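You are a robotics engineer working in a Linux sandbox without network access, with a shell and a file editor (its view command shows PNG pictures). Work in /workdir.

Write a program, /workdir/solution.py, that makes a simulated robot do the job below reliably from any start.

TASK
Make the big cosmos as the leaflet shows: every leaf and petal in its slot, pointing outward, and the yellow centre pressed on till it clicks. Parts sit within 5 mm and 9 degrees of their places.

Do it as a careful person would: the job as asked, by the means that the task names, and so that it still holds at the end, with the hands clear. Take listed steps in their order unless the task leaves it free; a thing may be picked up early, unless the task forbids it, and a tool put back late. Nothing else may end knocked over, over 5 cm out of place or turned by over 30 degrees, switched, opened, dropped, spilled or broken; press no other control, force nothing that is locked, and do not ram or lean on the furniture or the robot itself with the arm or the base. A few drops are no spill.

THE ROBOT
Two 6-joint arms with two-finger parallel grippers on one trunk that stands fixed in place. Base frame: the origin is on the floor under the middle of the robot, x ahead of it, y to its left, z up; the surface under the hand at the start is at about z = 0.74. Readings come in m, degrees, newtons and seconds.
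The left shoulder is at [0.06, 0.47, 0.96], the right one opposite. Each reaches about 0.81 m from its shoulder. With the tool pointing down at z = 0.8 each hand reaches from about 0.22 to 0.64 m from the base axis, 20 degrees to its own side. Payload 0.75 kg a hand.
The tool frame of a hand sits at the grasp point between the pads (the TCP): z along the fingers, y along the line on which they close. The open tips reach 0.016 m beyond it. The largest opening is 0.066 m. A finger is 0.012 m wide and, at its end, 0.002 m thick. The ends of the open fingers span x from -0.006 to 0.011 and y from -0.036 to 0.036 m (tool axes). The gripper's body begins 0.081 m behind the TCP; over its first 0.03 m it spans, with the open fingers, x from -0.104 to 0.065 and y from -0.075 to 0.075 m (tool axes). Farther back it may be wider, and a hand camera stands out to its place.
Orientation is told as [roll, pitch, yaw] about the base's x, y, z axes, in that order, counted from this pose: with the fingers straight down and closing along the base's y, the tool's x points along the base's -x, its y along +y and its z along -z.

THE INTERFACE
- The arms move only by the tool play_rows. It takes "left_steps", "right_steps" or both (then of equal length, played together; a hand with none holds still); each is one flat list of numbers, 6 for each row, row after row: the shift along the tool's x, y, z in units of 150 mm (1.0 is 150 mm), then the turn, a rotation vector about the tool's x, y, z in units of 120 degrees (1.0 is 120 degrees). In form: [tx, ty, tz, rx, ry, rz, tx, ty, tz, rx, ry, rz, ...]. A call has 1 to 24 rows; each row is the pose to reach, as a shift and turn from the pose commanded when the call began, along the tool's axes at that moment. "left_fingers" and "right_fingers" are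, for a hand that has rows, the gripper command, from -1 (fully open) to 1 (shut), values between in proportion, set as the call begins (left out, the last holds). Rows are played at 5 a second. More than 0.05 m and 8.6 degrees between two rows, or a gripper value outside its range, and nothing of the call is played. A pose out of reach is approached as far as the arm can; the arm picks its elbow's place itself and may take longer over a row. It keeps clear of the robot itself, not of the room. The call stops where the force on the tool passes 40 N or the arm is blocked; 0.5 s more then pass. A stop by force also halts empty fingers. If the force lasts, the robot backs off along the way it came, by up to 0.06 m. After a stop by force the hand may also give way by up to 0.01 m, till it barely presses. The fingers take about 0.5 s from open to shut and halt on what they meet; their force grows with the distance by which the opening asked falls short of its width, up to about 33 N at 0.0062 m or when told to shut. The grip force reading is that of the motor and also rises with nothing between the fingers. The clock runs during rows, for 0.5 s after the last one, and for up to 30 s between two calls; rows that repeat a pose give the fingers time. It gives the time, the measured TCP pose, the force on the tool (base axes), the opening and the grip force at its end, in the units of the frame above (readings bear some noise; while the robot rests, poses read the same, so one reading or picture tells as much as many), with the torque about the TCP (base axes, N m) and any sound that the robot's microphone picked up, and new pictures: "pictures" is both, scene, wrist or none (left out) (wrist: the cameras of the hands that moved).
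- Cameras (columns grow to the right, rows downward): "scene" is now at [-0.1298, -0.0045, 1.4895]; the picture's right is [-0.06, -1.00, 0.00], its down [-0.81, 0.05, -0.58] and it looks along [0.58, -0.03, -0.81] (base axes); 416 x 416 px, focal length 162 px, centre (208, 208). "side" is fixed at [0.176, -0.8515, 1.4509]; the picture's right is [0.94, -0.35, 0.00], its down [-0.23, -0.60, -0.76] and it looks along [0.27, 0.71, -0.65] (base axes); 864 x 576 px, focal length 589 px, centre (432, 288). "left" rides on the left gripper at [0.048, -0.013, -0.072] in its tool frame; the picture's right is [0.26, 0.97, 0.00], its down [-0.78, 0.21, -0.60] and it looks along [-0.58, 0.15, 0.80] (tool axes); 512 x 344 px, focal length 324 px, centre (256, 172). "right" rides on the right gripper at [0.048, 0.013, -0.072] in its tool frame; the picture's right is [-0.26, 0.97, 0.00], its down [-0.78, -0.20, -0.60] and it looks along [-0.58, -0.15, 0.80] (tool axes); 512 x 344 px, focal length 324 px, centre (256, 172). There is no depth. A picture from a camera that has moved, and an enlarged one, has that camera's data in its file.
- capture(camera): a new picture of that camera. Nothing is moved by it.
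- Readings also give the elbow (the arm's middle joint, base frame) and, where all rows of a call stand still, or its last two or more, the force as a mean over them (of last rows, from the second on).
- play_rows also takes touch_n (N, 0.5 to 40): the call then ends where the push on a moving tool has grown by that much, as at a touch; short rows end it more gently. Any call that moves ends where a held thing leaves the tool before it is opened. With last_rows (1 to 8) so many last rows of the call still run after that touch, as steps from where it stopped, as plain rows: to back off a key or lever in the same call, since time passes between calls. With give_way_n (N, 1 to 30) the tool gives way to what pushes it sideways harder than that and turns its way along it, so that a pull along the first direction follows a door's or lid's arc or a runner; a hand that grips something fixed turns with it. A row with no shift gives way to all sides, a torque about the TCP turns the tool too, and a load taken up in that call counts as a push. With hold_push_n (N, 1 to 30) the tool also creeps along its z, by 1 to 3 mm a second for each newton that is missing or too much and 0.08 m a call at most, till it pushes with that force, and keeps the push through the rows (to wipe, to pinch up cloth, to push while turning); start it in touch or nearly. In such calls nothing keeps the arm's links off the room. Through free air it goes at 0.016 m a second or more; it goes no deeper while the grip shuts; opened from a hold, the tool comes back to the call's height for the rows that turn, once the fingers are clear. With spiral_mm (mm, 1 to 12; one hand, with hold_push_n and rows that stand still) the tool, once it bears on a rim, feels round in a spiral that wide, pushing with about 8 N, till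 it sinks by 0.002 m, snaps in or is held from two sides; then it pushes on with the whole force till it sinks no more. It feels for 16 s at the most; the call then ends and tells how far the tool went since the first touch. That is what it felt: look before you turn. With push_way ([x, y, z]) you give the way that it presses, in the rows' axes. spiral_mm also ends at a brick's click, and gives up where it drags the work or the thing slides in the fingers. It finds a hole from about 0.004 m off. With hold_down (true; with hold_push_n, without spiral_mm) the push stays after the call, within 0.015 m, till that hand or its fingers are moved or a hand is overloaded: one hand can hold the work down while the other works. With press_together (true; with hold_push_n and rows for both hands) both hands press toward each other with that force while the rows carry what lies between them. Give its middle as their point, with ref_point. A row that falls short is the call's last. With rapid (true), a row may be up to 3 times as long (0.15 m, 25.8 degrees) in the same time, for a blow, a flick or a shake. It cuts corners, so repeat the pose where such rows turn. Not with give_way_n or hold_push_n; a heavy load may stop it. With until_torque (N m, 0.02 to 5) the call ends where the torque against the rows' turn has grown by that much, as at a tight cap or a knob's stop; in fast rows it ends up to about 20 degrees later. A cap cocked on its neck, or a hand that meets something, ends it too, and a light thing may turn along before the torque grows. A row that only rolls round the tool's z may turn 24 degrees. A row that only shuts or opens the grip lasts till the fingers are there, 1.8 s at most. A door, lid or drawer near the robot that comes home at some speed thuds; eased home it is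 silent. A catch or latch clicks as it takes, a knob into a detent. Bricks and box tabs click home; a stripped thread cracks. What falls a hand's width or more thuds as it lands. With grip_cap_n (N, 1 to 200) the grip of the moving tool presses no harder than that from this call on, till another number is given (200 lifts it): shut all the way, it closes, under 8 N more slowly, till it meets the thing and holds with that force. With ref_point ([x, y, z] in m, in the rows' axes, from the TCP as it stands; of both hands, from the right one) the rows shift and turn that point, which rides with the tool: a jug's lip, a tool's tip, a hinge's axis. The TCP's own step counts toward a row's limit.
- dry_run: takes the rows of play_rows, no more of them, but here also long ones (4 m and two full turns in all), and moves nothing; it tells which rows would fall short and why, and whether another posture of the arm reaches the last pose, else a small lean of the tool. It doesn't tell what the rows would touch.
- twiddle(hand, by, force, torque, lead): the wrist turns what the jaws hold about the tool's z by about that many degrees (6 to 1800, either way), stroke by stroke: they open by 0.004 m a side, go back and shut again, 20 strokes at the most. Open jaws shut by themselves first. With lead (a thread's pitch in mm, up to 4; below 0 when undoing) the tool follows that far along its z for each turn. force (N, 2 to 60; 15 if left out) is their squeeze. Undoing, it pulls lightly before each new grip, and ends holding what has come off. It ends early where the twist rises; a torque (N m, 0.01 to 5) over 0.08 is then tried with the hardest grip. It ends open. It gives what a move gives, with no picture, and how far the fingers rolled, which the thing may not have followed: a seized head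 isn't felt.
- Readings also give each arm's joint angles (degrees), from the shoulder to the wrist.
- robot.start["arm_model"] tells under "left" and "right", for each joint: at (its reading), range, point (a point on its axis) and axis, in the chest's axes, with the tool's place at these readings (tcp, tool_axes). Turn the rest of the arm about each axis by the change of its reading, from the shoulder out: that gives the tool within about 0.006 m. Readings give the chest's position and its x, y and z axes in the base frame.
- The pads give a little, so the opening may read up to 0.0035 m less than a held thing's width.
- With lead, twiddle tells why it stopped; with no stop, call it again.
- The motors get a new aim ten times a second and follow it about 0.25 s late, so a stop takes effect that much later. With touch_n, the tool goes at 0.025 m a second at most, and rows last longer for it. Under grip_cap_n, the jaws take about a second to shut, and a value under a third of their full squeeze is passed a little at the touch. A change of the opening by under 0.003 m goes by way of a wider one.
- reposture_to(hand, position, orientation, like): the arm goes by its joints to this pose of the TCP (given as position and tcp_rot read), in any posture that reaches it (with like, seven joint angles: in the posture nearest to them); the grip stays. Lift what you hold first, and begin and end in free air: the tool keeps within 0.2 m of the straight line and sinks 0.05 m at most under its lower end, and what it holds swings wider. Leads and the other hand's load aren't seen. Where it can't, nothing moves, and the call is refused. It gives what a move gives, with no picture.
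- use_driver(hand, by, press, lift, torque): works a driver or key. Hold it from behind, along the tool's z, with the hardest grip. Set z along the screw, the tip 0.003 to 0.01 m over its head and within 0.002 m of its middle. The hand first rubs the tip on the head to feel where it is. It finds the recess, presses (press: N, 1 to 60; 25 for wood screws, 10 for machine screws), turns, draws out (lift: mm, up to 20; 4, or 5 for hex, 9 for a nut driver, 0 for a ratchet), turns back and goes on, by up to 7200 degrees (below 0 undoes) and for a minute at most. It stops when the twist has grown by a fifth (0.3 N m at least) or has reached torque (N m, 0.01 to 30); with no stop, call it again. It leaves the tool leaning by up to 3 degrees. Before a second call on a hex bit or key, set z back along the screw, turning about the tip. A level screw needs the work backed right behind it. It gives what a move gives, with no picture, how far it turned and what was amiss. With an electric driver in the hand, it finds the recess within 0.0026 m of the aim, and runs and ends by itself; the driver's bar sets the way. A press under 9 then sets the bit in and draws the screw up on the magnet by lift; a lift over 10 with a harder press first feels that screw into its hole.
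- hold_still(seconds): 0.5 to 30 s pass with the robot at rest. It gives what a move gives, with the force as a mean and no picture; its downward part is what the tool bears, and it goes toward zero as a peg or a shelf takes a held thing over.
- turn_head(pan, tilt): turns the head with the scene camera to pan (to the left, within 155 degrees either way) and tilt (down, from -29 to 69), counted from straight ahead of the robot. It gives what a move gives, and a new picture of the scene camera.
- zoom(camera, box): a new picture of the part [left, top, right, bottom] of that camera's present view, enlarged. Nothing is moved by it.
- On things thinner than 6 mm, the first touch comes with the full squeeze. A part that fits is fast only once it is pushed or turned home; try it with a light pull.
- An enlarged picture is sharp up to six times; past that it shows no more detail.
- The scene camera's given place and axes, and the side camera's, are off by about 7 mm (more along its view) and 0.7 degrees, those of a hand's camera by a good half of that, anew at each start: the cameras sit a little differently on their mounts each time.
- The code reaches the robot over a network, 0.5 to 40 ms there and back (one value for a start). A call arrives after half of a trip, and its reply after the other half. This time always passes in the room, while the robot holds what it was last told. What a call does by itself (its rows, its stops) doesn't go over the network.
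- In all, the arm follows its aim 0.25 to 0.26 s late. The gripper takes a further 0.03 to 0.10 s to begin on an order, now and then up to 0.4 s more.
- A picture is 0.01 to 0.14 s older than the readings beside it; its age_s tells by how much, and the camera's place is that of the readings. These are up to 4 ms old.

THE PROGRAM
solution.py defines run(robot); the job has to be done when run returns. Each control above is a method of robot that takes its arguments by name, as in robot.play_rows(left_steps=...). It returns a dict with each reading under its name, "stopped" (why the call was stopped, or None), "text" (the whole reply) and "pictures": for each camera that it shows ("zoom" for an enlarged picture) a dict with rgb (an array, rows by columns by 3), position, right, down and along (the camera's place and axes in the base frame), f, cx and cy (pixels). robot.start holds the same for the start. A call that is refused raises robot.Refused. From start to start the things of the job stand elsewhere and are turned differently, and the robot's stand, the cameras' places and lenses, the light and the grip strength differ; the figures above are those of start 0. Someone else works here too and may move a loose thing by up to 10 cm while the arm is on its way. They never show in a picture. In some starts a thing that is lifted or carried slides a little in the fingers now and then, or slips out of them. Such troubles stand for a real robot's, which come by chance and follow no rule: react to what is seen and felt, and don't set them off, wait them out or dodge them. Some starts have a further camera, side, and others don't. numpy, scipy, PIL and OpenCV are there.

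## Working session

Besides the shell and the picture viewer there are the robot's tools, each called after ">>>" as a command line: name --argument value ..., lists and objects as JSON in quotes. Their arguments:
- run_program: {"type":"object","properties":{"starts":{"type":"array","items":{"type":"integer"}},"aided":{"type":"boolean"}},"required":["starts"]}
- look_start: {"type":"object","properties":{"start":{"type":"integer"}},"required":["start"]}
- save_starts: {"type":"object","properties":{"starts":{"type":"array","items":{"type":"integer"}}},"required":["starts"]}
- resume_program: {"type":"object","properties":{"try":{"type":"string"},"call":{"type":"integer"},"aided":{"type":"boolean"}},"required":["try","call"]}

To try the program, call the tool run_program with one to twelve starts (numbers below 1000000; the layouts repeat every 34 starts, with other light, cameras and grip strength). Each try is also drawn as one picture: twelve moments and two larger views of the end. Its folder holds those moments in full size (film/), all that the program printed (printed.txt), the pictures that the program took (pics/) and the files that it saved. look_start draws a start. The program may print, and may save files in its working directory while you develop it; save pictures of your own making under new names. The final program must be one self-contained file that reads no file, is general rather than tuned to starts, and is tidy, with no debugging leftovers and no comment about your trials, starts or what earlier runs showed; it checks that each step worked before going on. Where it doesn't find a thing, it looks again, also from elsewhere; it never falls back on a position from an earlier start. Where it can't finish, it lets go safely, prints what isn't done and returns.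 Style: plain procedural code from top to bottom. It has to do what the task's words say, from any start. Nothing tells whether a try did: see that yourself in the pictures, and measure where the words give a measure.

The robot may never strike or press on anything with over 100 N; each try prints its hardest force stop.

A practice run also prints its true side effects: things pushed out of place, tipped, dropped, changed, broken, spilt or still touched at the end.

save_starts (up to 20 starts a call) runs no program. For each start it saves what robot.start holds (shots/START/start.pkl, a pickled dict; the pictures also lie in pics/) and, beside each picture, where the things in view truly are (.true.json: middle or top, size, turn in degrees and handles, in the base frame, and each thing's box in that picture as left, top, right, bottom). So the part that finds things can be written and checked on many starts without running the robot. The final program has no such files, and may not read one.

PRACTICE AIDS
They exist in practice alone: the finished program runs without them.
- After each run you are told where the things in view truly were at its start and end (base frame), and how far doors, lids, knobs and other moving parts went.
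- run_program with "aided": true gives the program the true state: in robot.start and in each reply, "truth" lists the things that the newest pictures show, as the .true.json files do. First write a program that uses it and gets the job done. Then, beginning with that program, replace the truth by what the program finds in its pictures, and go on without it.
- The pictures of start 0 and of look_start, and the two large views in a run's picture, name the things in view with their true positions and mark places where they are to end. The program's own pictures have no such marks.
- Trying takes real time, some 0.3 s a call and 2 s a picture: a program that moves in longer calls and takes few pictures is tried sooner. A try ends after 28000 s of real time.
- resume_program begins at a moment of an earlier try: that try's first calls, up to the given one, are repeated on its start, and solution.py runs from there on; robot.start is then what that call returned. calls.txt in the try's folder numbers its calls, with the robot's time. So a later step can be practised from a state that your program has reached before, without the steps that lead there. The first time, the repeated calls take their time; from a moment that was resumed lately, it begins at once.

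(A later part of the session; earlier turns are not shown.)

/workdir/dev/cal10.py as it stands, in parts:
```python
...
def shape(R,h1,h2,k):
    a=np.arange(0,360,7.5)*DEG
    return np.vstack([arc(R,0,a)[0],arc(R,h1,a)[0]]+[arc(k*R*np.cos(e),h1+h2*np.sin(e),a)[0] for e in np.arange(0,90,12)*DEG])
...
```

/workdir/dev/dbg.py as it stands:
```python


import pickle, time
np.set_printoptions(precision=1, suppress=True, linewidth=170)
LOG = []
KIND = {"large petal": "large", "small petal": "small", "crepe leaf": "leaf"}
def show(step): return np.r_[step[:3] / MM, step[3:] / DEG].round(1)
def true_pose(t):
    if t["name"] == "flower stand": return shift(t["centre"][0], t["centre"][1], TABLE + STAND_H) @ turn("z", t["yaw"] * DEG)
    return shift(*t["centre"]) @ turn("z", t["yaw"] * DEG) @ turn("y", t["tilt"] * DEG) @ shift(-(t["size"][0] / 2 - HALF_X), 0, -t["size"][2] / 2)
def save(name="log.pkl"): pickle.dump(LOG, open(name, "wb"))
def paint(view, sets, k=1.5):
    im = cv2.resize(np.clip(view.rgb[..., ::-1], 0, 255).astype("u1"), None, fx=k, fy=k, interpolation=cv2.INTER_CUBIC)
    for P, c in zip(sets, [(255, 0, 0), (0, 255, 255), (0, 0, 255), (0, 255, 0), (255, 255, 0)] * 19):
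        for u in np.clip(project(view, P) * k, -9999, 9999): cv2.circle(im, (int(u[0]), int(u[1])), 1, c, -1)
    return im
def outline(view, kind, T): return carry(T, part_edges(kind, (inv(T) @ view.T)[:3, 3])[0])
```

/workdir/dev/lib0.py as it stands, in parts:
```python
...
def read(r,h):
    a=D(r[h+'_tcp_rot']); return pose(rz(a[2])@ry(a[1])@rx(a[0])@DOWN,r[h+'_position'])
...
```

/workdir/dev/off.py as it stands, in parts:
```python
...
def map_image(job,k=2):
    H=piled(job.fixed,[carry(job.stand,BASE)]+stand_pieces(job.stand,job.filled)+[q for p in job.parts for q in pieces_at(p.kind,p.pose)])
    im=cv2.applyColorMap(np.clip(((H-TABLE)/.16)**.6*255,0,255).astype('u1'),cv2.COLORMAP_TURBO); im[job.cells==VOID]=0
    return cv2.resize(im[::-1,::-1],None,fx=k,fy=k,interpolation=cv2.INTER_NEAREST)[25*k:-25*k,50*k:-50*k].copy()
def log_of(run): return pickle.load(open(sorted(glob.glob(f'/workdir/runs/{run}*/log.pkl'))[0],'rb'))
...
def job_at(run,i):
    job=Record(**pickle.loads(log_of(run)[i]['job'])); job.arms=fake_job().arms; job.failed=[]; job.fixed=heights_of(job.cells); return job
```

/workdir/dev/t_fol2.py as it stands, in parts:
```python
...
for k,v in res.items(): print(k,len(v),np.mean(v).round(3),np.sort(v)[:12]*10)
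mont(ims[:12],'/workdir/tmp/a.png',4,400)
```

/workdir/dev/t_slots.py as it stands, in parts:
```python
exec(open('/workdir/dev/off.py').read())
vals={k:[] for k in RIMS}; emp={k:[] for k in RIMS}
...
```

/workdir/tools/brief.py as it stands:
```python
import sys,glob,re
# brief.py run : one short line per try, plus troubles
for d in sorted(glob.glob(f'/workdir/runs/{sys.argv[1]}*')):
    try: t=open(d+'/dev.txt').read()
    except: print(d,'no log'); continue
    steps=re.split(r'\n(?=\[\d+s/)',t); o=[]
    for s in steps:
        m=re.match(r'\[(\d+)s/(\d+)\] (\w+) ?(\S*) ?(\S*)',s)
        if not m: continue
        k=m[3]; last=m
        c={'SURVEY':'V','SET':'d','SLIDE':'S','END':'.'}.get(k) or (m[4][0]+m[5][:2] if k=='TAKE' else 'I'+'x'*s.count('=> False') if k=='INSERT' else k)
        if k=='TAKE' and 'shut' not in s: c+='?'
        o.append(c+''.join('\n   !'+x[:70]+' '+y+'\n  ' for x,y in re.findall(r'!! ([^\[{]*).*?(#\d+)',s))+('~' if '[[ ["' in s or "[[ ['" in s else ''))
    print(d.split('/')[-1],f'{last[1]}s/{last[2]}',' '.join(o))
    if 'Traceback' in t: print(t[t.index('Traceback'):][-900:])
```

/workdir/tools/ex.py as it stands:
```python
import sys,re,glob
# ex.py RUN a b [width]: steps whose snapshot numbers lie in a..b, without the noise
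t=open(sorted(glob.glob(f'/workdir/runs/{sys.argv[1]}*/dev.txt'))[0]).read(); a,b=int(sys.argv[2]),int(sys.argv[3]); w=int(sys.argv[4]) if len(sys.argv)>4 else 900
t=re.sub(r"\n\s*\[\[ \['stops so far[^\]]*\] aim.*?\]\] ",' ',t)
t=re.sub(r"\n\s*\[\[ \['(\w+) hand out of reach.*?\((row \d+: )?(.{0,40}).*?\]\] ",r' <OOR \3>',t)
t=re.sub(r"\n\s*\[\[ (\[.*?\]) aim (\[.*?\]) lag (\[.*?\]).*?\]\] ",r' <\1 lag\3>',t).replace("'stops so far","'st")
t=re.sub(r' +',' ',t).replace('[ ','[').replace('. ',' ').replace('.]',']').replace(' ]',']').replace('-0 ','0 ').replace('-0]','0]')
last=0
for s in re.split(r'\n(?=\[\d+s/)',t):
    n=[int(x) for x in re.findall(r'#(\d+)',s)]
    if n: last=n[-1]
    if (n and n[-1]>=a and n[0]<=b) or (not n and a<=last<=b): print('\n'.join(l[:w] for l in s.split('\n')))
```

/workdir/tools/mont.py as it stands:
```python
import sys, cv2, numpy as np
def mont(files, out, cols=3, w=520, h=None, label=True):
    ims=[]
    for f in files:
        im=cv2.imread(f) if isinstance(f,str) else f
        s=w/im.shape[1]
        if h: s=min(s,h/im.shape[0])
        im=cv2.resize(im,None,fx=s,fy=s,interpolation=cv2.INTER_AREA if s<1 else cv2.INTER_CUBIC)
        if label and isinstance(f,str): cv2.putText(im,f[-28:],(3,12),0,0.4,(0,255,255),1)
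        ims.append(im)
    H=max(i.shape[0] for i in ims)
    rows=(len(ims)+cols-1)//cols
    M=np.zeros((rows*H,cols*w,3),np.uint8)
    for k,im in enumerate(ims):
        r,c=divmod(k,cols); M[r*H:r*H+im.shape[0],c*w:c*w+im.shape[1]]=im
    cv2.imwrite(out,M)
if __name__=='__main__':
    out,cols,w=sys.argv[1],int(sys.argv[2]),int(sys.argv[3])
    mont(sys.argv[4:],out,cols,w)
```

>>> run_program --starts '[34,35,36,38,39,40,42,50,51,52]'

```text
start 34: the program ran to its end; ended at 1328 s after 839 calls; force stops 0; side effects: none; picture: runs/028_start34/film.png
truly, at the start (base frame, m): flower stand middle [0.524, 0.013, 0.816], turned -68.0 degrees; large petal middle [0.315, 0.1, 0.742], turned 3.0 degrees; large petal middle [0.337, 0.349, 0.749], turned -4.0 degrees; large petal middle [0.355, 0.258, 0.767], turned -4.0 degrees; large petal middle [0.35, 0.188, 0.767], turned -4.0 degrees; large petal middle [0.544, 0.373, 0.767], turned -11.0 degrees; large petal middle [0.531, 0.305, 0.767], turned -11.0 degrees; large petal middle [0.519, 0.236, 0.767], turned -11.0 degrees; large petal middle [0.506, 0.167, 0.767], turned -11.0 degrees; small petal middle [0.364, -0.033, 0.742], turned -122.0 degrees; small petal middle [0.606, -0.144, 0.742], turned -1.0 degrees; small petal middle [0.317, -0.189, 0.752], turned -5.0 degrees; small petal middle [0.34, -0.291, 0.772], turned 0.0 degrees; small petal middle [0.445, -0.173, 0.742], turned 81.0 degrees; crepe leaf middle [0.453, -0.274, 0.77], turned -1.0 degrees; crepe leaf middle [0.375, -0.478, 0.742], turned -61.0 degrees
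truly, at the end (base frame, m): flower stand middle [0.516, -0.154, 0.816], turned 90.0 degrees; large petal middle [0.605, -0.154, 0.872], turned 0.0 degrees; large petal middle [0.428, -0.154, 0.872], turned -180.0 degrees; large petal middle [0.578, -0.092, 0.872], turned 45.0 degrees; large petal middle [0.454, -0.092, 0.872], turned 135.0 degrees; large petal middle [0.579, -0.217, 0.872], turned -45.0 degrees; large petal middle [0.516, -0.066, 0.872], turned 90.0 degrees; large petal middle [0.454, -0.217, 0.872], turned -135.0 degrees; large petal middle [0.516, -0.243, 0.872], turned -90.0 degrees; small petal middle [0.557, -0.184, 0.877], turned -36.0 degrees; small petal middle [0.466, -0.154, 0.877], turned -180.0 degrees; small petal middle [0.501, -0.203, 0.877], turned -108.0 degrees; small petal middle [0.557, -0.125, 0.877], turned 36.0 degrees; small petal middle [0.5, -0.106, 0.877], turned 108.0 degrees; crepe leaf middle [0.552, -0.057, 0.781], turned 70.0 degrees; crepe leaf middle [0.552, -0.252, 0.781], turned -70.0 degrees

start 35: the program ran to its end; ended at 2011 s after 1165 calls; force stops 0; side effects: none; picture: runs/028_start35/film.png
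truly, at the start (base frame, m): flower stand middle [0.445, 0.056, 0.816], turned 81.0 degrees; large petal middle [0.34, 0.436, 0.767], turned -1.0 degrees; large petal middle [0.338, 0.366, 0.767], turned -1.0 degrees; large petal middle [0.337, 0.296, 0.767], turned -1.0 degrees; large petal middle [0.335, 0.226, 0.767], turned -1.0 degrees; large petal middle [0.565, 0.51, 0.742], turned 93.0 degrees; large petal middle [0.525, 0.399, 0.742], turned -149.0 degrees; large petal middle [0.478, 0.294, 0.767], turned -1.0 degrees; large petal middle [0.483, 0.2, 0.752], turned -175.0 degrees; small petal middle [0.311, 0.135, 0.742], turned -13.0 degrees; small petal middle [0.34, -0.115, 0.752], turned 155.0 degrees; small petal middle [0.316, 0.046, 0.742], turned -56.0 degrees; small petal middle [0.608, -0.173, 0.742], turned 88.0 degrees; small petal middle [0.34, -0.373, 0.742], turned 51.0 degrees; crepe leaf middle [0.58, 0.01, 0.742], turned -94.0 degrees; crepe leaf middle [0.507, -0.411, 0.742], turned -123.0 degrees
truly, at the end (base frame, m): flower stand middle [0.458, 0.124, 0.816], turned 105.0 degrees; large petal middle [0.338, 0.437, 0.767], turned -1.0 degrees; large petal middle [0.435, 0.209, 0.872], turned 105.0 degrees; large petal middle [0.535, 0.08, 0.872], turned -30.0 degrees; large petal middle [0.413, 0.047, 0.872], turned -120.0 degrees; large petal middle [0.381, 0.167, 0.872], turned 150.0 degrees; large petal middle [0.501, 0.201, 0.872], turned 60.0 degrees; large petal middle [0.372, 0.101, 0.872], turned -165.0 degrees; large petal middle [0.543, 0.148, 0.872], turned 15.0 degrees; small petal middle [0.49, 0.492, 0.742], turned 125.0 degrees; small petal middle [0.308, -0.554, 0.742], turned -88.0 degrees; small petal middle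 [0.413, 0.41, 0.762], turned 89.0 degrees; small petal middle [0.608, -0.173, 0.742], turned 88.0 degrees; small petal middle [0.34, -0.373, 0.742], turned 51.0 degrees; crepe leaf middle [0.466, 0.227, 0.781], turned 85.0 degrees; crepe leaf middle [0.518, 0.039, 0.781], turned -55.0 degrees
the left arm was stopped: stopped in row 9 (left hand): the held thing left the tool; the commanded pose is now the measured one
the large part was lost from sight
something is in the left hand's way
the large part was lost from sight
the large part was lost from sight
not done: 1 of 8 large parts are not in place
not done: 5 of 5 small parts are not in place
not done: 1 of 1 centre parts are not in place

start 36: the program ran to its end; ended at 1338 s after 878 calls; force stops 0; side effects: none; picture: runs/028_start36/film.png
truly, at the start (base frame, m): flower stand middle [0.55, 0.044, 0.816], turned -150.0 degrees; large petal middle [0.354, 0.487, 0.752], turned -51.0 degrees; large petal middle [0.393, 0.356, 0.767], turned -2.0 degrees; large petal middle [0.39, 0.286, 0.767], turned -2.0 degrees; large petal middle [0.388, 0.216, 0.767], turned -2.0 degrees; large petal middle [0.492, 0.448, 0.742], turned 166.0 degrees; large petal middle [0.624, 0.376, 0.767], turned 0.0 degrees; large petal middle [0.624, 0.306, 0.767], turned 0.0 degrees; large petal middle [0.625, 0.236, 0.767], turned 0.0 degrees; small petal middle [0.348, 0.048, 0.742], turned -50.0 degrees; small petal middle [0.353, -0.179, 0.752], turned -48.0 degrees; small petal middle [0.486, -0.124, 0.742], turned -47.0 degrees; small petal middle [0.596, -0.386, 0.742], turned -5.0 degrees; small petal middle [0.395, -0.365, 0.752], turned 114.0 degrees; crepe leaf middle [0.526, -0.282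, 0.752], turned 149.0 degrees; crepe leaf middle [0.631, -0.111, 0.742], turned 36.0 degrees
truly, at the end (base frame, m): flower stand middle [0.527, -0.097, 0.816], turned -95.0 degrees; large petal middle [0.471, -0.029, 0.872], turned 130.0 degrees; large petal middle [0.459, -0.153, 0.872], turned -140.0 degrees; large petal middle [0.595, -0.041, 0.872], turned 40.0 degrees; large petal middle [0.536, -0.009, 0.872], turned 85.0 degrees; large petal middle [0.615, -0.106, 0.872], turned -5.0 degrees; large petal middle [0.519, -0.185, 0.872], turned -95.0 degrees; large petal middle [0.439, -0.089, 0.872], turned 175.0 degrees; large petal middle [0.583, -0.166, 0.872], turned -50.0 degrees; small petal middle [0.489, -0.064, 0.877], turned 138.0 degrees; small petal middle [0.578, -0.102, 0.877], turned -5.0 degrees; small petal middle [0.484, -0.123, 0.878], turned -150.0 degrees; small petal middle [0.548, -0.051, 0.877], turned 67.0 degrees; small petal middle [0.539, -0.147, 0.877], turned -77.0 degrees; crepe leaf middle [0.482, -0.191, 0.781], turned -115.0 degrees; crepe leaf middle [0.501, 0.004, 0.781], turned 105.0 degrees

start 38: the program ran to its end; ended at 902 s after 530 calls; force stops 0; side effects: none; picture: runs/028_start38/film.png
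truly, at the start (base frame, m): flower stand middle [0.495, -0.007, 0.816], turned -48.0 degrees; large petal middle [0.325, 0.465, 0.742], turned -32.0 degrees; large petal middle [0.345, 0.312, 0.767], turned 0.0 degrees; large petal middle [0.345, 0.242, 0.767], turned 0.0 degrees; large petal middle [0.345, 0.172, 0.767], turned 0.0 degrees; large petal middle [0.517, 0.392, 0.767], turned 8.0 degrees; large petal middle [0.527, 0.323, 0.767], turned 8.0 degrees; large petal middle [0.537, 0.254, 0.767], turned 8.0 degrees; large petal middle [0.547, 0.184, 0.767], turned 8.0 degrees; small petal middle [0.351, -0.076, 0.742], turned -32.0 degrees; small petal middle [0.385, -0.436, 0.742], turned -81.0 degrees; small petal middle [0.303, 0.065, 0.742], turned 90.0 degrees; small petal middle [0.281, -0.238, 0.743], turned 72.0 degrees; small petal middle [0.301, -0.448, 0.742], turned -73.0 degrees; crepe leaf middle [0.48, -0.326, 0.744], turned -111.0 degrees; crepe leaf middle [0.514, -0.171, 0.742], turned 58.0 degrees
truly, at the end (base frame, m): flower stand middle [0.43, 0.061, 0.816], turned -69.0 degrees; large petal middle [0.511, 0.025, 0.872], turned -24.0 degrees; large petal middle [0.347, 0.03, 0.872], turned -159.0 degrees; large petal middle [0.466, 0.142, 0.872], turned 66.0 degrees; large petal middle [0.344, 0.172, 0.767], turned 0.0 degrees; large petal middle [0.349, 0.097, 0.872], turned 156.0 degrees; large petal middle [0.512, 0.093, 0.872], turned 21.0 degrees; large petal middle [0.394, -0.02, 0.872], turned -114.0 degrees; large petal middle [0.462, -0.021, 0.872], turned -69.0 degrees; small petal middle [0.337, -0.379, 0.752], turned 90.0 degrees; small petal middle [0.385, -0.436, 0.742], turned -81.0 degrees; small petal middle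 [0.444, -0.297, 0.762], turned 91.0 degrees; small petal middle [0.281, -0.238, 0.743], turned 72.0 degrees; small petal middle [0.301, -0.448, 0.742], turned -73.0 degrees; crepe leaf middle [0.362, 0.14, 0.781], turned 131.0 degrees; crepe leaf middle [0.432, -0.043, 0.781], turned -89.0 degrees
the stand is not where it was seen
a part blocks the stand's way
a part blocks the stand's way
a part blocks the stand's way
a part blocks the stand's way
a part blocks the stand's way
not done: 1 of 8 large parts are not in place
not done: 5 of 5 small parts are not in place
not done: 1 of 1 centre parts are not in place

start 39: the program ran to its end; ended at 1476 s after 1022 calls; force stops 1, the hardest at 47 N; side effects: none; picture: runs/028_start39/film.png
truly, at the start (base frame, m): flower stand middle [0.575, 0.113, 0.816], turned -24.0 degrees; large petal middle [0.377, 0.581, 0.752], turned -111.0 degrees; large petal middle [0.399, 0.45, 0.767], turned 1.0 degrees; large petal middle [0.347, 0.347, 0.752], turned 1.0 degrees; large petal middle [0.379, 0.239, 0.752], turned 106.0 degrees; large petal middle [0.663, 0.532, 0.742], turned 131.0 degrees; large petal middle [0.534, 0.47, 0.767], turned 0.0 degrees; large petal middle [0.534, 0.4, 0.767], turned 0.0 degrees; large petal middle [0.598, 0.284, 0.742], turned 2.0 degrees; small petal middle [0.35, 0.034, 0.745], turned 31.0 degrees; small petal middle [0.405, 0.133, 0.742], turned 1.0 degrees; small petal middle [0.392, -0.1, 0.772], turned 0.0 degrees; small petal middle [0.343, -0.289, 0.742], turned 176.0 degrees; small petal middle [0.69, -0.093, 0.742], turned -14.0 degrees; crepe leaf middle [0.46, -0.036, 0.742], turned -175.0 degrees; crepe leaf middle [0.514, -0.185,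 0.77], turned 0.0 degrees
truly, at the end (base frame, m): flower stand middle [0.498, 0.015, 0.816], turned 167.0 degrees; large petal middle [0.584, -0.006, 0.872], turned -13.0 degrees; large petal middle [0.451, 0.09, 0.872], turned 122.0 degrees; large petal middle [0.423, -0.032, 0.872], turned -148.0 degrees; large petal middle [0.412, 0.035, 0.872], turned 167.0 degrees; large petal middle [0.518, 0.101, 0.872], turned 77.0 degrees; large petal middle [0.545, -0.06, 0.872], turned -58.0 degrees; large petal middle [0.478, -0.071, 0.872], turned -103.0 degrees; large petal middle [0.573, 0.062, 0.872], turned 32.0 degrees; small petal middle [0.541, -0.012, 0.877], turned -31.0 degrees; small petal middle [0.447, 0.011, 0.878], turned -175.0 degrees; small petal middle [0.486, -0.034, 0.877], turned -103.0 degrees; small petal middle [0.478, 0.061, 0.877], turned 113.0 degrees; small petal middle [0.536, 0.048, 0.877], turned 41.0 degrees; crepe leaf middle [0.411, 0.072, 0.781], turned 147.0 degrees; crepe leaf middle [0.601, 0.027, 0.781], turned 7.0 degrees
something is in the right hand's way
the right arm was stopped: stopped in row 1 (right hand): the force on the tool passed its limit at 47 N (the readings are from after the stop); the commanded pose is now the measured one
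something is in the right hand's way

start 40: the program ran to its end; ended at 2699 s after 1550 calls; force stops 3, the hardest at 41 N; side effects: none; picture: runs/028_start40/film.png
truly, at the start (base frame, m): flower stand middle [0.501, 0.092, 0.816], turned 144.0 degrees; large petal middle [0.335, 0.459, 0.752], turned -153.0 degrees; large petal middle [0.315, 0.141, 0.742], turned 154.0 degrees; large petal middle [0.344, 0.359, 0.767], turned 4.0 degrees; large petal middle [0.348, 0.289, 0.767], turned 4.0 degrees; large petal middle [0.551, 0.528, 0.752], turned -140.0 degrees; large petal middle [0.549, 0.399, 0.767], turned 8.0 degrees; large petal middle [0.559, 0.33, 0.767], turned 8.0 degrees; large petal middle [0.569, 0.26, 0.767], turned 8.0 degrees; small petal middle [0.326, -0.061, 0.772], turned 9.0 degrees; small petal middle [0.303, 0.04, 0.742], turned 168.0 degrees; small petal middle [0.347, -0.144, 0.752], turned 172.0 degrees; small petal middle [0.409, -0.353, 0.742], turned 99.0 degrees; small petal middle [0.559, -0.193, 0.742], turned -129.0 degrees; crepe leaf middle [0.677, -0.123, 0.742], turned -83.0 degrees; crepe leaf middle [0.312, -0.402, 0.742], turned -132.0 degrees
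truly, at the end (base frame, m): flower stand middle [0.384, 0.169, 0.816], turned -88.0 degrees; large petal middle [0.444, 0.234, 0.872], turned 47.0 degrees; large petal middle [0.296, 0.166, 0.872], turned -178.0 degrees; large petal middle [0.302, 0.393, 0.767], turned -5.0 degrees; large petal middle [0.38, 0.257, 0.872], turned 92.0 degrees; large petal middle [0.448, 0.109, 0.872], turned -43.0 degrees; large petal middle [0.319, 0.229, 0.872], turned 137.0 degrees; large petal middle [0.387, 0.081, 0.872], turned -88.0 degrees; large petal middle [0.324, 0.104, 0.872], turned -133.0 degrees; small petal middle [0.326, -0.061, 0.772], turned 9.0 degrees; small petal middle [0.487, 0.417, 0.752], turned 30.0 degrees; small petal middle [0.347, -0.144, 0.752], turned 172.0 degrees; small petal middle [0.409, -0.353, 0.742], turned 99.0 degrees; small petal middle [0.559, -0.193, 0.742], turned -129.0 degrees; crepe leaf middle [0.352, 0.07, 0.781], turned -108.0 degrees; crepe leaf middle [0.345, 0.266, 0.781], turned 112.0 degrees
something is in the right hand's way
the left arm was stopped: stopped in row 2 (left hand): the force on the tool passed its limit at 40 N (the readings are from after the stop); the commanded pose is now the measured one
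the left arm was stopped: stopped in row 2 (left hand): the force on the tool passed its limit at 40 N (the readings are from after the stop); the commanded pose is now the measured one
the left arm was stopped: stopped in row 2 (left hand): the held thing left the tool; the commanded pose is now the measured one
the leaf part was lost from sight
the leaf part was lost from sight
the leaf part was lost from sight
the leaf part was lost from sight
the leaf part was lost from sight
the leaf part was lost from sight
the leaf part was lost from sight
the leaf part was lost from sight
the leaf part was lost from sight
the left arm was stopped: stopped in row 1 (left hand): the force on the tool passed its limit at 41 N (the readings are from after the stop); the commanded pose is now the measured one
something is in the left hand's way
something is in the left hand's way
something is in the left hand's way
not done: 1 of 8 large parts are not in place
not done: 5 of 5 small parts are not in place
not done: 1 of 1 centre parts are not in place

start 42: the program ran to its end; ended at 1266 s after 841 calls; force stops 0; side effects: none; picture: runs/028_start42/film.png
truly, at the start (base frame, m): flower stand middle [0.552, -0.008, 0.816], turned -176.0 degrees; large petal middle [0.389, 0.368, 0.767], turned 5.0 degrees; large petal middle [0.395, 0.298, 0.767], turned 5.0 degrees; large petal middle [0.402, 0.228, 0.767], turned 5.0 degrees; large petal middle [0.364, 0.107, 0.752], turned 113.0 degrees; large petal middle [0.555, 0.356, 0.767], turned 5.0 degrees; large petal middle [0.561, 0.286, 0.767], turned 5.0 degrees; large petal middle [0.568, 0.217, 0.767], turned 5.0 degrees; large petal middle [0.574, 0.147, 0.767], turned 5.0 degrees; small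 petal middle [0.412, -0.266, 0.752], turned 106.0 degrees; small petal middle [0.316, -0.378, 0.742], turned -77.0 degrees; small petal middle [0.413, -0.053, 0.742], turned -61.0 degrees; small petal middle [0.392, -0.35, 0.772], turned 0.0 degrees; small petal middle [0.41, -0.513, 0.742], turned 170.0 degrees; crepe leaf middle [0.679, -0.286, 0.742], turned 64.0 degrees; crepe leaf middle [0.561, -0.14, 0.742], turned 159.0 degrees
truly, at the end (base frame, m): flower stand middle [0.408, -0.078, 0.816], turned -51.0 degrees; large petal middle [0.353, -0.009, 0.872], turned 129.0 degrees; large petal middle [0.321, -0.069, 0.872], turned 174.0 degrees; large petal middle [0.464, -0.147, 0.872], turned -51.0 degrees; large petal middle [0.418, 0.01, 0.872], turned 84.0 degrees; large petal middle [0.34, -0.133, 0.872], turned -141.0 degrees; large petal middle [0.478, -0.023, 0.872], turned 39.0 degrees; large petal middle [0.399, -0.166, 0.872], turned -96.0 degrees; large petal middle [0.496, -0.088, 0.872], turned -6.0 degrees; small petal middle [0.451, -0.106, 0.877], turned -33.0 degrees; small petal middle [0.448, -0.046, 0.877], turned 39.0 degrees; small petal middle [0.395, -0.127, 0.877], turned -105.0 degrees; small petal middle [0.358, -0.08, 0.877], turned -177.0 degrees; small petal middle [0.391, -0.031, 0.877], turned 111.0 degrees; crepe leaf middle [0.442, -0.177, 0.781], turned -71.0 degrees; crepe leaf middle [0.32, -0.024, 0.781], turned 149.0 degrees
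the right arm was stopped: stopped in row 8 (right hand): the held thing left the tool; the commanded pose is now the measured one

start 50: the program ran to its end; ended at 1587 s after 1179 calls; force stops 0; side effects: none; picture: runs/028_start50/film.png
truly, at the start (base frame, m): flower stand middle [0.612, -0.052, 0.816], turned 170.0 degrees; large petal middle [0.45, 0.401, 0.767], turned 0.0 degrees; large petal middle [0.45, 0.331, 0.767], turned 0.0 degrees; large petal middle [0.45, 0.261, 0.767], turned 0.0 degrees; large petal middle [0.45, 0.191, 0.767], turned 0.0 degrees; large petal middle [0.584, 0.39, 0.767], turned 0.0 degrees; large petal middle [0.584, 0.32, 0.767], turned 0.0 degrees; large petal middle [0.584, 0.25, 0.767], turned 0.0 degrees; large petal middle [0.641, 0.135, 0.742], turned 134.0 degrees; small petal middle [0.447, 0.011, 0.742], turned 64.0 degrees; small petal middle [0.402, -0.481, 0.742], turned -91.0 degrees; small petal middle [0.455, 0.09, 0.743], turned -109.0 degrees; small petal middle [0.704, -0.33, 0.742], turned 159.0 degrees; small petal middle [0.442, -0.342, 0.772], turned -1.0 degrees; crepe leaf middle [0.537, -0.217, 0.752], turned -60.0 degrees; crepe leaf middle [0.471, -0.491, 0.742], turned -117.0 degrees
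truly, at the end (base frame, m): flower stand middle [0.545, -0.073, 0.816], turned 34.0 degrees; large petal middle [0.595, -0.145, 0.872], turned -56.0 degrees; large petal middle [0.528, -0.159, 0.872], turned -101.0 degrees; large petal middle [0.562, 0.014, 0.872], turned 79.0 degrees; large petal middle [0.495, 0.001, 0.872], turned 124.0 degrees; large petal middle [0.458, -0.056, 0.872], turned 169.0 degrees; large petal middle [0.632, -0.089, 0.872], turned -11.0 degrees; large petal middle [0.618, -0.023, 0.872], turned 34.0 degrees; large petal middle [0.472, -0.122, 0.872], turned -146.0 degrees; small petal middle [0.496, -0.087, 0.877], turned -164.0 degrees; small petal middle [0.544, -0.123, 0.877], turned -92.0 degrees; small petal middle [0.516, -0.031, 0.878], turned 124.0 degrees; small petal middle [0.576, -0.033, 0.877], turned 52.0 degrees; small petal middle [0.593, -0.09, 0.877], turned -20.0 degrees; crepe leaf middle [0.646, -0.047, 0.781], turned 14.0 degrees; crepe leaf middle [0.484, -0.157, 0.781], turned -126.0 degrees

start 51: the program ran to its end; ended at 2756 s after 1481 calls; force stops 0; side effects: none; picture: runs/028_start51/film.png
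truly, at the start (base frame, m): flower stand middle [0.508, 0.097, 0.816], turned -3.0 degrees; large petal middle [0.318, 0.549, 0.742], turned 56.0 degrees; large petal middle [0.32, 0.384, 0.752], turned -49.0 degrees; large petal middle [0.327, 0.158, 0.742], turned -38.0 degrees; large petal middle [0.359, 0.268, 0.749], turned -176.0 degrees; large petal middle [0.486, 0.558, 0.742], turned -4.0 degrees; large petal middle [0.486, 0.398, 0.767], turned 1.0 degrees; large petal middle [0.593, 0.267, 0.742], turned -85.0 degrees; large petal middle [0.491, 0.252, 0.744], turned 70.0 degrees; small petal middle [0.391, -0.024, 0.742], turned 80.0 degrees; small petal middle [0.358, 0.068, 0.742], turned -178.0 degrees; small petal middle [0.684, -0.178, 0.742], turned -6.0 degrees; small petal middle [0.308, -0.074, 0.752], turned -44.0 degrees; small petal middle [0.416, -0.335, 0.742], turned 94.0 degrees; crepe leaf middle [0.483, -0.168, 0.752], turned 179.0 degrees; crepe leaf middle [0.587, -0.099, 0.742], turned -153.0 degrees
truly, at the end (base frame, m): flower stand middle [0.379, 0.096, 0.816], turned -175.0 degrees; large petal middle [0.372, 0.184, 0.872], turned 95.0 degrees; large petal middle [0.291, 0.088, 0.872], turned -175.0 degrees; large petal middle [0.312, 0.153, 0.872], turned 140.0 degrees; large petal middle [0.446, 0.038, 0.872], turned -40.0 degrees; large petal middle [0.322, 0.028, 0.872], turned -130.0 degrees; large petal middle [0.436, 0.163, 0.872], turned 50.0 degrees; large petal middle [0.467, 0.103, 0.872], turned 5.0 degrees; large petal middle [0.386, 0.008, 0.872], turned -85.0 degrees; small petal middle [0.332, 0.077, 0.877], turned -157.0 degrees; small petal middle [0.383, 0.045, 0.877], turned -85.0 degrees; small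 petal middle [0.405, 0.139, 0.877], turned 59.0 degrees; small petal middle [0.428, 0.084, 0.877], turned -13.0 degrees; small petal middle [0.346, 0.134, 0.877], turned 131.0 degrees; crepe leaf middle [0.474, 0.139, 0.781], turned 25.0 degrees; crepe leaf middle [0.279, 0.123, 0.781], turned 165.0 degrees
the fingers missed the leaf part
the leaf part was lost from sight
something is in the right hand's way
the leaf part was lost from sight
the leaf part was lost from sight
the leaf part was lost from sight
the leaf part was lost from sight
the leaf part was lost from sight
the leaf part was lost from sight
the leaf part was lost from sight
something is in the right hand's way
the fingers missed the leaf part

start 52: the program ran to its end; ended at 1138 s after 590 calls; force stops 0; side effects: none; picture: runs/028_start52/film.png
truly, at the start (base frame, m): flower stand middle [0.572, 0.191, 0.816], turned -4.0 degrees; large petal middle [0.363, 0.516, 0.752], turned 47.0 degrees; large petal middle [0.386, 0.203, 0.742], turned 166.0 degrees; large petal middle [0.408, 0.097, 0.742], turned -165.0 degrees; large petal middle [0.346, 0.32, 0.75], turned -57.0 degrees; large petal middle [0.615, 0.593, 0.742], turned -132.0 degrees; large petal middle [0.512, 0.488, 0.767], turned -6.0 degrees; large petal middle [0.505, 0.419, 0.767], turned -6.0 degrees; large petal middle [0.498, 0.349, 0.767], turned -6.0 degrees; small petal middle [0.38, -0.003, 0.772], turned 5.0 degrees; small petal middle [0.462, -0.013, 0.742], turned 105.0 degrees; small petal middle [0.388, -0.103, 0.772], turned 5.0 degrees; small petal middle [0.516, -0.33, 0.742], turned -107.0 degrees; small petal middle [0.439, -0.35, 0.742], turned -70.0 degrees; crepe leaf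 middle [0.589, -0.16, 0.742], turned -154.0 degrees; crepe leaf middle [0.546, 0.035, 0.742], turned -133.0 degrees
truly, at the end (base frame, m): flower stand middle [0.579, 0.369, 0.816], turned 146.0 degrees; large petal middle [0.363, 0.516, 0.752], turned 47.0 degrees; large petal middle [0.386, 0.203, 0.742], turned 166.0 degrees; large petal middle [0.628, 0.443, 0.872], turned 56.0 degrees; large petal middle [0.346, 0.32, 0.75], turned -57.0 degrees; large petal middle [0.615, 0.593, 0.742], turned -132.0 degrees; large petal middle [0.396, 0.073, 0.742], turned 30.0 degrees; large petal middle [0.543, 0.091, 0.742], turned 0.0 degrees; large petal middle [0.377, 0.39, 0.762], turned -90.0 degrees; small petal middle [0.38, -0.003, 0.772], turned 5.0 degrees; small petal middle [0.462, -0.013, 0.742], turned 105.0 degrees; small petal middle [0.388, -0.103, 0.772], turned 5.0 degrees; small petal middle [0.516, -0.33, 0.742], turned -107.0 degrees; small petal middle [0.439, -0.35, 0.742], turned -70.0 degrees; crepe leaf middle [0.517, 0.453, 0.781], turned 126.0 degrees; crepe leaf middle [0.68, 0.345, 0.781], turned -14.0 degrees
the stand is not where it was seen
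the stand is not where it was seen
the stand is not where it was seen
the stand is not where it was seen
the stand is not where it was seen
the stand is not where it was seen
the stand is not where it was seen
the stand is not where it was seen
the stand is not where it was seen
the stand is not where it was seen
the stand is not where it was seen
the stand is not where it was seen
the stand is not where it was seen
the stand is not where it was seen
the stand is not where it was seen
the stand is not where it was seen
the stand is not where it was seen
the stand is not where it was seen
the stand is not where it was seen
the stand is not where it was seen
the stand is not where it was seen
the stand is not where it was seen
the stand is not where it was seen
the stand is not where it was seen
the stand is not where it was seen
the stand is not where it was seen
not done: 7 of 8 large parts are not in place
not done: 5 of 5 small parts are not in place
not done: 1 of 1 centre parts are not in place
```

```bash
cd /workdir; python tools/brief.py 028 | cut -c1-700 | grep -v "^   !the stand is not" | head -120
```

```text
028_start34 2125s/1328 V S V rle I S V rle I V lla d lla d lla d S V lla I lla I lla Ix lla I lla I lla I lla I lla I d~ lla I V rsm I rsm d~ S V rsm I rsm d~ S V rsm I S V rsm I rsm I V rce I~ V .
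028_start35 2939s/2011 V lsm d lsm d S V rle I S V lle d lle Ix d lle Ix d lle I V lla d S V lla I
   !the left arm was stopped: stopped in row 9 (left hand): the held thing #93
   V lla Ixx lla I lla I lla I lla? lla I lla d~ lla I lla d V S V lla? lla?
   !the large part was lost from sight  #191
   V lla d~ V lla? lla?
   !something is in the left hand's way  #202
   V rsm d~ lla d~ V S V lla d V lla? lla? lla?
   !the large part was lost from sight  #225
   V lla? lla?
   !the large part was lost from sight  #229
   V S V lla d V S V lla d~ V lla d~ V lla I S V S V S V S V S V S V S V S V .
028_start36 2087s/1338 V rle I S V lsm d S V rle d rle I V lla d lsm d lla d lla d S V lla I lla? lla? lla I lla I lla I d lla I lla I lla I lla I lla Ix V lsm I rsm d S V rsm I rsm I S V rsm I S V rsm I V rce I~ V .
028_start38 1507s/862 V rle?
   V S V rle d rle I SEARCH V V rle d lle I V lla d~ lla d
   !a part blocks the stand's way  #60
   V rsm d~ rsm d lla I lla I lla I lla Ix lla I lla I lla I
   !a part blocks the stand's way  #158
  ~ V
   !a part blocks the stand's way  #160
   V
   !a part blocks the stand's way  #162
   V
   !a part blocks the stand's way  #164
   V .
028_start39 2253s/1475 V S V rle Ixxx S V rle d rle I V lla d lsm d S V lla I lla I lla I lla I lla I lla I lla I lla d lla d lla d lla I V lsm I lsm Ixx d~ lsm I d lsm Ix lsm I rsm d S V rsm I S V rsm?
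   !something is in the right hand's way  #278
  
   !the right arm was stopped: stopped in row 1 (right hand): the force on #279
   V rsm?
   !something is in the right hand's way  #284
   V rsm d rsm I V rce I~ V .
028_start40 3835s/2699 V S V rle d rle I S V rle?
   !something is in the right hand's way  #30
   V rle d lle Ixx d
   !the left arm was stopped: stopped in row 2 (left hand): the force on t #56
   V d
   !the left arm was stopped: stopped in row 2 (left hand): the force on t #58
   V d
   !the left arm was stopped: stopped in row 2 (left hand): the held thing #60
   V lle? lle?
   !the leaf part was lost from sight  #64
   V lle? lle?
   !the leaf part was lost from sight  #68
   V lle? lle?
   !the leaf part was lost from sight  #72
   V lle? lle? lle?
   !the leaf part was lost from sight  #77
   V lle? lle?
   !the leaf part was lost from sight  #81
   V lle? lle?
   !the leaf part was lost from sight  #85
   V lle? lle?
   !the leaf part was lost from sight  #90
   V lle? lle?
   !the leaf part was lost from sight  #94
   V lle?
   !the leaf part was lost from sight  #97
   V S V lle d V lle d V lle d~ V lle d~ V lle d V lle d V lle d~ V lle d V lle d V lle d~ V lle?
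   !the left arm was stopped: stopped in row 1 (left hand): the force on t #162
   V lle?
   !something is in the left hand's way  #168
   V lle? lle? lle?
   !something is in the left hand's way  #177
   V lle?
   !something is in the left hand's way  #183
   V lle d lle Ixx d lle Ix d lle Ixx d lle Ix d lle I V lla d~ lla d lla d S V lla I lla I lla I lla I lla I lla I lla d V lla I S V S V S V S V lsm d S V S V S V S V .
028_start42 1983s/1266 V S V rle d lle I rsm d S V rle d rle I V lla d lla d lla d S
   !the right arm was stopped: stopped in row 8 (right hand): the held thi #71
   V S V lla I lla I lla I lla I lla I lla I lla I lla I V S V rsm I rsm Ix rsm I rsm I rsm d rsm I V rce I~ V .
028_start50 2377s/1587 V S V rle I S V rle Ixxx d rle I V lla d lla d~ lla d lsm d lsm d lla d S V lla Ix lla Ix lla Ixx lla Ixxxxxx lla I lla I lla I SEARCH V S V lla I V lsm Ix rsm d rsm d rsm d rsm d rsm d rsm I lsm Ix S V rsm Ixxxx rce d~ S V rsm I V rce I~ V .
028_start51 3750s/2756 V S V rle I S V S V rle
   !the fingers missed the leaf part  #31
   V rle d V rle? rle?
   !the leaf part was lost from sight  #41
   V rle? rle? rle?
   !something is in the right hand's way  #50
   V SEARCH V V rle?
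   !the leaf part was lost from sight  #56
   V SEARCH V V rle?
   !the leaf part was lost from sight  #62
   V SEARCH V rle d V rle? rle?
   !the leaf part was lost from sight  #73
   V rle? rle?
   !the leaf part was lost from sight  #77
   V rle? rle?
   !the leaf part was lost from sight  #81
   V rle? rle?
   !the leaf part was lost from sight  #85
   V rle? rle d V rle? rle?
   !the leaf part was lost from sight  #96
   V SEARCH V V rle?
   !something is in the right hand's way  #104
   V SEARCH V rle d V rle d V rle? rle? rle d V SEARCH V V rle
   !the fingers missed the leaf part  #148
   V SEARCH V V rle d~ rle I V lsm d lla d lla d lla d S V lla I lla I lla I lla I lla I lla I lla I lla I V lsm I lsm I rsm d lsm d~ lsm I rsm d lsm d lsm Ixx S V rsm? rsm d rsm I V rce I~ V .
028_start52 2010s/1138 V lle d lle I S
   V S
   V lla d~ S V rle d V lle d lle I V lla d lla d lla d V S V lla I
   V I
   V I
   V Ix lla I
   V I
   V I
   V I
   V I
   V I
   V I
   V I
   V I
   V I
   V I
   V I
   V I
   V I
   V I
   V I
   V I
   V I
   V I
```

```bash
cd /workdir; python tools/ex.py 028_start38 0 62 260 | grep -v PUSH | cut -c1-260;  python tools/ex.py 028_start38 155 170 260 | cut -c1-200; cat > tools/mp.py <<'E'
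exec(open('/workdir/dev/off.py').read())
# mp.py RUN:i ... : survey picture and map
ims=[]
for a in sys.argv[1:]:
    run,i=a.split(':'); L=log_of(run); e=L[int(i)]; j=job_at(run,int(i))
    im=cv2.imdecode(e['jpg'],1)
    for P,c in zip(e['px'],[(255,0,0),(0,255,255),(0,0,255),(0,255,0),(255,255,0)]*9):
        for u in np.clip(np.nan_to_num(P.astype('f4')),-9999,9999)[::2]: cv2.circle(im,(int(u[0]),int(u[1])),1,c,-1)
    m=map_image(j); m=cv2.resize(m,(int(m.shape[1]*416/m.shape[0]),416)); im=np.hstack([im[:,200:-200],m]); cv2.putText(im,a,(4,18),0,.6,(0,255,255),2); ims.append(im)
cv2.imwrite('/workdir/tmp/a.png',cv2.resize(np.vstack(ims),None,fx=.75,fy=.75,interpolation=cv2.INTER_AREA))
E
python tools/mp.py 028_start38:61 028_start38:159
```

```text
[69s/8] SURVEY #0 stand [479 -17] -48 le1.00 le0.60 la0.96 la0.95 la0.94 la0.94 la0.94 la0.94 la0.94 la0.93 sm0.98 sm0.98 sm0.94 sm0.90 sm0.90 ce0.74 @7
[90s/8] TAKE right leaf [472 -218] up[-58 0 81] grip4 -14[-2.4 0 20] askew0 cost1.09 w0.567 
 !! the stand is not where it was seen [0.74, 0.59] {'stand': 0.11, 'part': 0.48, 'track': 0.38} #1
[136s/43] SURVEY #2 stand [540 -21] -48 le1.00 le0.62 la0.96 la0.95 la0.94 la0.94 la0.94 la0.94 la0.94 la0.93 sm0.99 sm0.97 sm0.95 sm0.90 sm0.89 ce0.74 @16
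[142s/43] SLIDE to [412 54] -71 stand #3 0.99 [15.4 14.7 -0.2 0] tw[1.3 1.5 1.2] stand #4 0.93 [-2.2 1.3 1.3 0] tw[1.2 1.6 1.2] at [-0.4 0.1 0.2] shut15.8 
[223s/88] SURVEY #5 stand [414 53] -70 le1.01 le0.61 la0.96 la0.95 la0.94 la0.94 la0.94 la0.94 la0.94 la0.93 sm0.97 sm0.96 sm0.93 sm0.90 sm0.90 ce0.76 @36
[226s/88] TAKE right leaf [473 -219] up[-57 -1 81] grip8 -34[-1.5 0 20] askew0 cost1.02 w0.500 see #6 [1.04] [1 -4 0 0 0 0] fol #7 0.97 [-1 0 -1 1 0 0] fol #8 0.96 [0 0 0 0 0 0] at [1 0.9 -0.7] shut10.8 held #9 0.84 -33[-2.5 -0.2 19.9] d [0 -0.3 0 -1.4] @48
[260s/124] SET DOWN risk0.0 [325 -250 762] -90 @56
[283s/142] TAKE right leaf [325 -250] up[-55 0 82] grip54 5f[33 0 37] askew0 cost0.13 w0.268 see #10 [0.88] [-1 1 4 1 0 0] fol #11 0.91 [-4 -10 -8 0 0 0] fol #12 0.93 [0 0 0 0 0 0] fol #13 0.92 [0 0 0 0 0 0] at [-0.2 0.7 0] shut38.9 held #14 0.89 5f[34.2 -0.2 
[316s/167] INSERT leaf 0 w0.547 held #15 0.86 d [0.2 0.1 0.1 0.1] stand #16 1.0 [0.8 5.8 0.8 0] tw[1.5 1.5 1.2] held #17 0.88 d [0 0 -0.1 0] stand #19 0.95 [0.2 -0.3 0.6 0] held #20 0.89 d [0 0 0 0] stand #21 0.94 [-0.7 0.8 -0.8 0] 
[345s/185] SEARCH leaf 
[392s/192] SURVEY #27 stand [414 53] -70 le0.61 la0.96 la0.94 la0.94 la0.94 la0.94 la0.94 la0.93 la0.93 sm0.99 sm0.96 sm0.93 sm0.90 sm0.88 ce0.73
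 glance [470 -346 760] #28 [1.02]
[444s/224] SURVEY #29 stand [414 53] -70 le1.10 la0.95 la0.95 la0.94 la0.94 la0.94 la0.94 la0.93 la0.93 sm0.98 sm0.96 sm0.94 sm0.91 sm0.90 ce0.77 @108
[451s/224] TAKE right leaf [464 -282] up[-44 -66 59] grip10 -48[-0.2 0 19.5] askew10 cost1.65 w0.571 see #30 [0.97] [-2 -6 0 -1 1 0] fol #31 0.92 [2 3 -2 0 0 0] fol #32 0.94 [0 0 0 0 0 0] at [0.2 -0.7 0.4] shut10.7 held #33 1.0 -47[-1.7 0.1 19.5] d [-0.4 -0.3 
[482s/262] SET DOWN risk0.0 [325 -250 762] 90 @128
[509s/281] TAKE left leaf [325 -250] up[-55 0 82] grip55 12f[33 0 37] askew0 cost0.41 w0.583 stand #34 0.97 [14.8 13.4 -0.1 0] tw[0.8 -0.8 0.5] see #35 [0.92] [-2 -4 -1 -1 -1 1] fol #36 0.9 [0 -2 0 0 1 0] fol #37 0.9 [0 0 0 0 0 0] at [-0.2 0.1 -0.2] shut38.8 h
[547s/311] INSERT leaf 1 w0.409 held #39 0.79 d [-0.1 -0.1 0 -0.1] stand #40 0.99 [-0.1 -0.9 -0.6 0] tw[0.7 -0.8 0.5] held #41 0.87 d [0 0 0.1 0] stand #43 0.77 [1.1 -0.3 -0.8 -0.1] held #44 0.9 d [0 0.1 0 0] stand #45 0.78 [-0.3 0.2 0.6 -0.3] 
[613s/337] SURVEY #51 stand [414 52] -70 la0.97 la0.95 la0.94 la0.94 la0.94 la0.94 la0.93 la0.81 sm0.99 sm0.96 sm0.93 sm0.91 sm0.89 ce0.76 @174
[630s/337] TAKE left large [477 233] up[-7 0 99] grip4 -14[-2.4 0 20] askew0 cost1.11 w0.452 see #52 [0.81, 0.67] [3 5 2 1 -2 0] fol #53 0.9 [0 2 -2 0 1 0] fol #54 0.98 [0 0 0 0 0 0] at [-0.3 -0.2 -0.3] shut11.0 held #55 1.0 -14[-1.2 0 20.2] d [0.8 0.2 -0.3 0]
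[666s/377] SET DOWN risk0.0 <["stopped in row 5 (left hand): the force on the tool changed by as much as was asked; the commanded pose now lies on the row's line, as far along as the tool got"] lag[0.4 1.2 0.5 0.5 -1.8 -0.1]>[350 375 741] 30 @194
[686s/391] TAKE left large [486 164] up[-7 -1 99] grip1 -0f[-5.5 0 18] askew8 cost2.21 w0.529 see #56 [0.97, 0.05] [1 5 0 2 -2 -1] fol #57 0.97 [-1 -2 -1 -2 1 0] fol #58 0.94 [1 0 1 -1 0 0] at [0.2 -1.2 -0.5] shut11.2 held #59 0.84 3f[-7.2 -0.2 17.7] d [2.5 0.
[712s/415] SET DOWN risk0.0 [525 450 741] 120 @215
 !! a part blocks the stand's way [0.97, 0.05] {'stand': 0.96, 'part': 0.84, 'track': 2.81} #60
[784s/441] SURVEY #61 stand [414 52] -70 la0.99 la0.97 la0.96 la0.95 la0.94 la0.93 la0.93 la0.91 sm0.97 sm0.97 sm0.93 sm0.90 sm0.89 ce0.78 @222
[795s/441] TAKE right small [305 -66] up[-72 1 68] grip8 -34[-1.5 0 20] askew0 cost1.19 w0.474 see #62 [1.0] [0 5 0 -1 0 0] fol #63 0.92 [0 2 -1 0 0 0] fol #64 0.88 [0 0 0 0 0 0] at [0.8 -0.8 -0.2] shut10.5 held #65 0.98 -35[-0.7 -0.5 18] d [1.1 0.4 -2.3 1.1] 
[1292s/816] INSERT large 5 w0.566 held #150 1.0 d [0.1 0.3 -0.2 0] stand #151 0.76 [0.3 -1.1 -1.8 0.1] tw[1.5 -2 0.7] held #152 0.96 d [0 -0.2 0 0] stand #154 0.8 [-1.5 -0.5 1.1 -0.2] 
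 PUSH from [-1.5 -2 8] sunk [-0.2 0.3 -1.8] 2x held #155 0.76 d [0 0 -0.1 0] => True [-1.6 0.6 -12.3] stand #156 0.77 [0.6 -0.7 0 0.5] SEAT #157 [0.95, 0.96, 0.49, 0.48] proud 0.6 @510
 !! a part blocks the stand's way [0.95, 0.09] {'stand': 0.77, 'part': 0.48, 'track': 1.6} #158 <OOR the arm is stretched; short by 0.016 m a>
[1387s/862] SURVEY #159 stand [415 51] -69 la0.91 sm1.01 sm0.99 sm0.98 sm0.90 sm0.90 ce0.73 @518
 !! a part blocks the stand's way [0.73] {'stand': 0.94, 'part': 0.12, 'track': 2.14} #160
[1429s/862] SURVEY #161 stand [415 51] -69 la0.94 sm1.01 sm0.98 sm0.95 sm0.90 sm0.90 ce0.72 @522
 !! a part blocks the stand's way [0.72] {'stand': 0.94, 'part': 0.1, 'track': 2.15} #162
[1471s/862] SURVEY #163 stand [415 51] -69 la0.94 sm1.00 sm0.99 sm0.99 sm0.90 sm0.89 ce0.77 @526
 !! a part blocks the stand's way [0.77] {'stand': 0.94, 'part': 0.29, 'track': 2.15} #164
[1507s/862] SURVEY #165 stand [415 51] -69 la0.94 sm1.00 sm0.99 sm0.97 sm0.90 sm0.90 ce0.74
[1507s/862] END 
```

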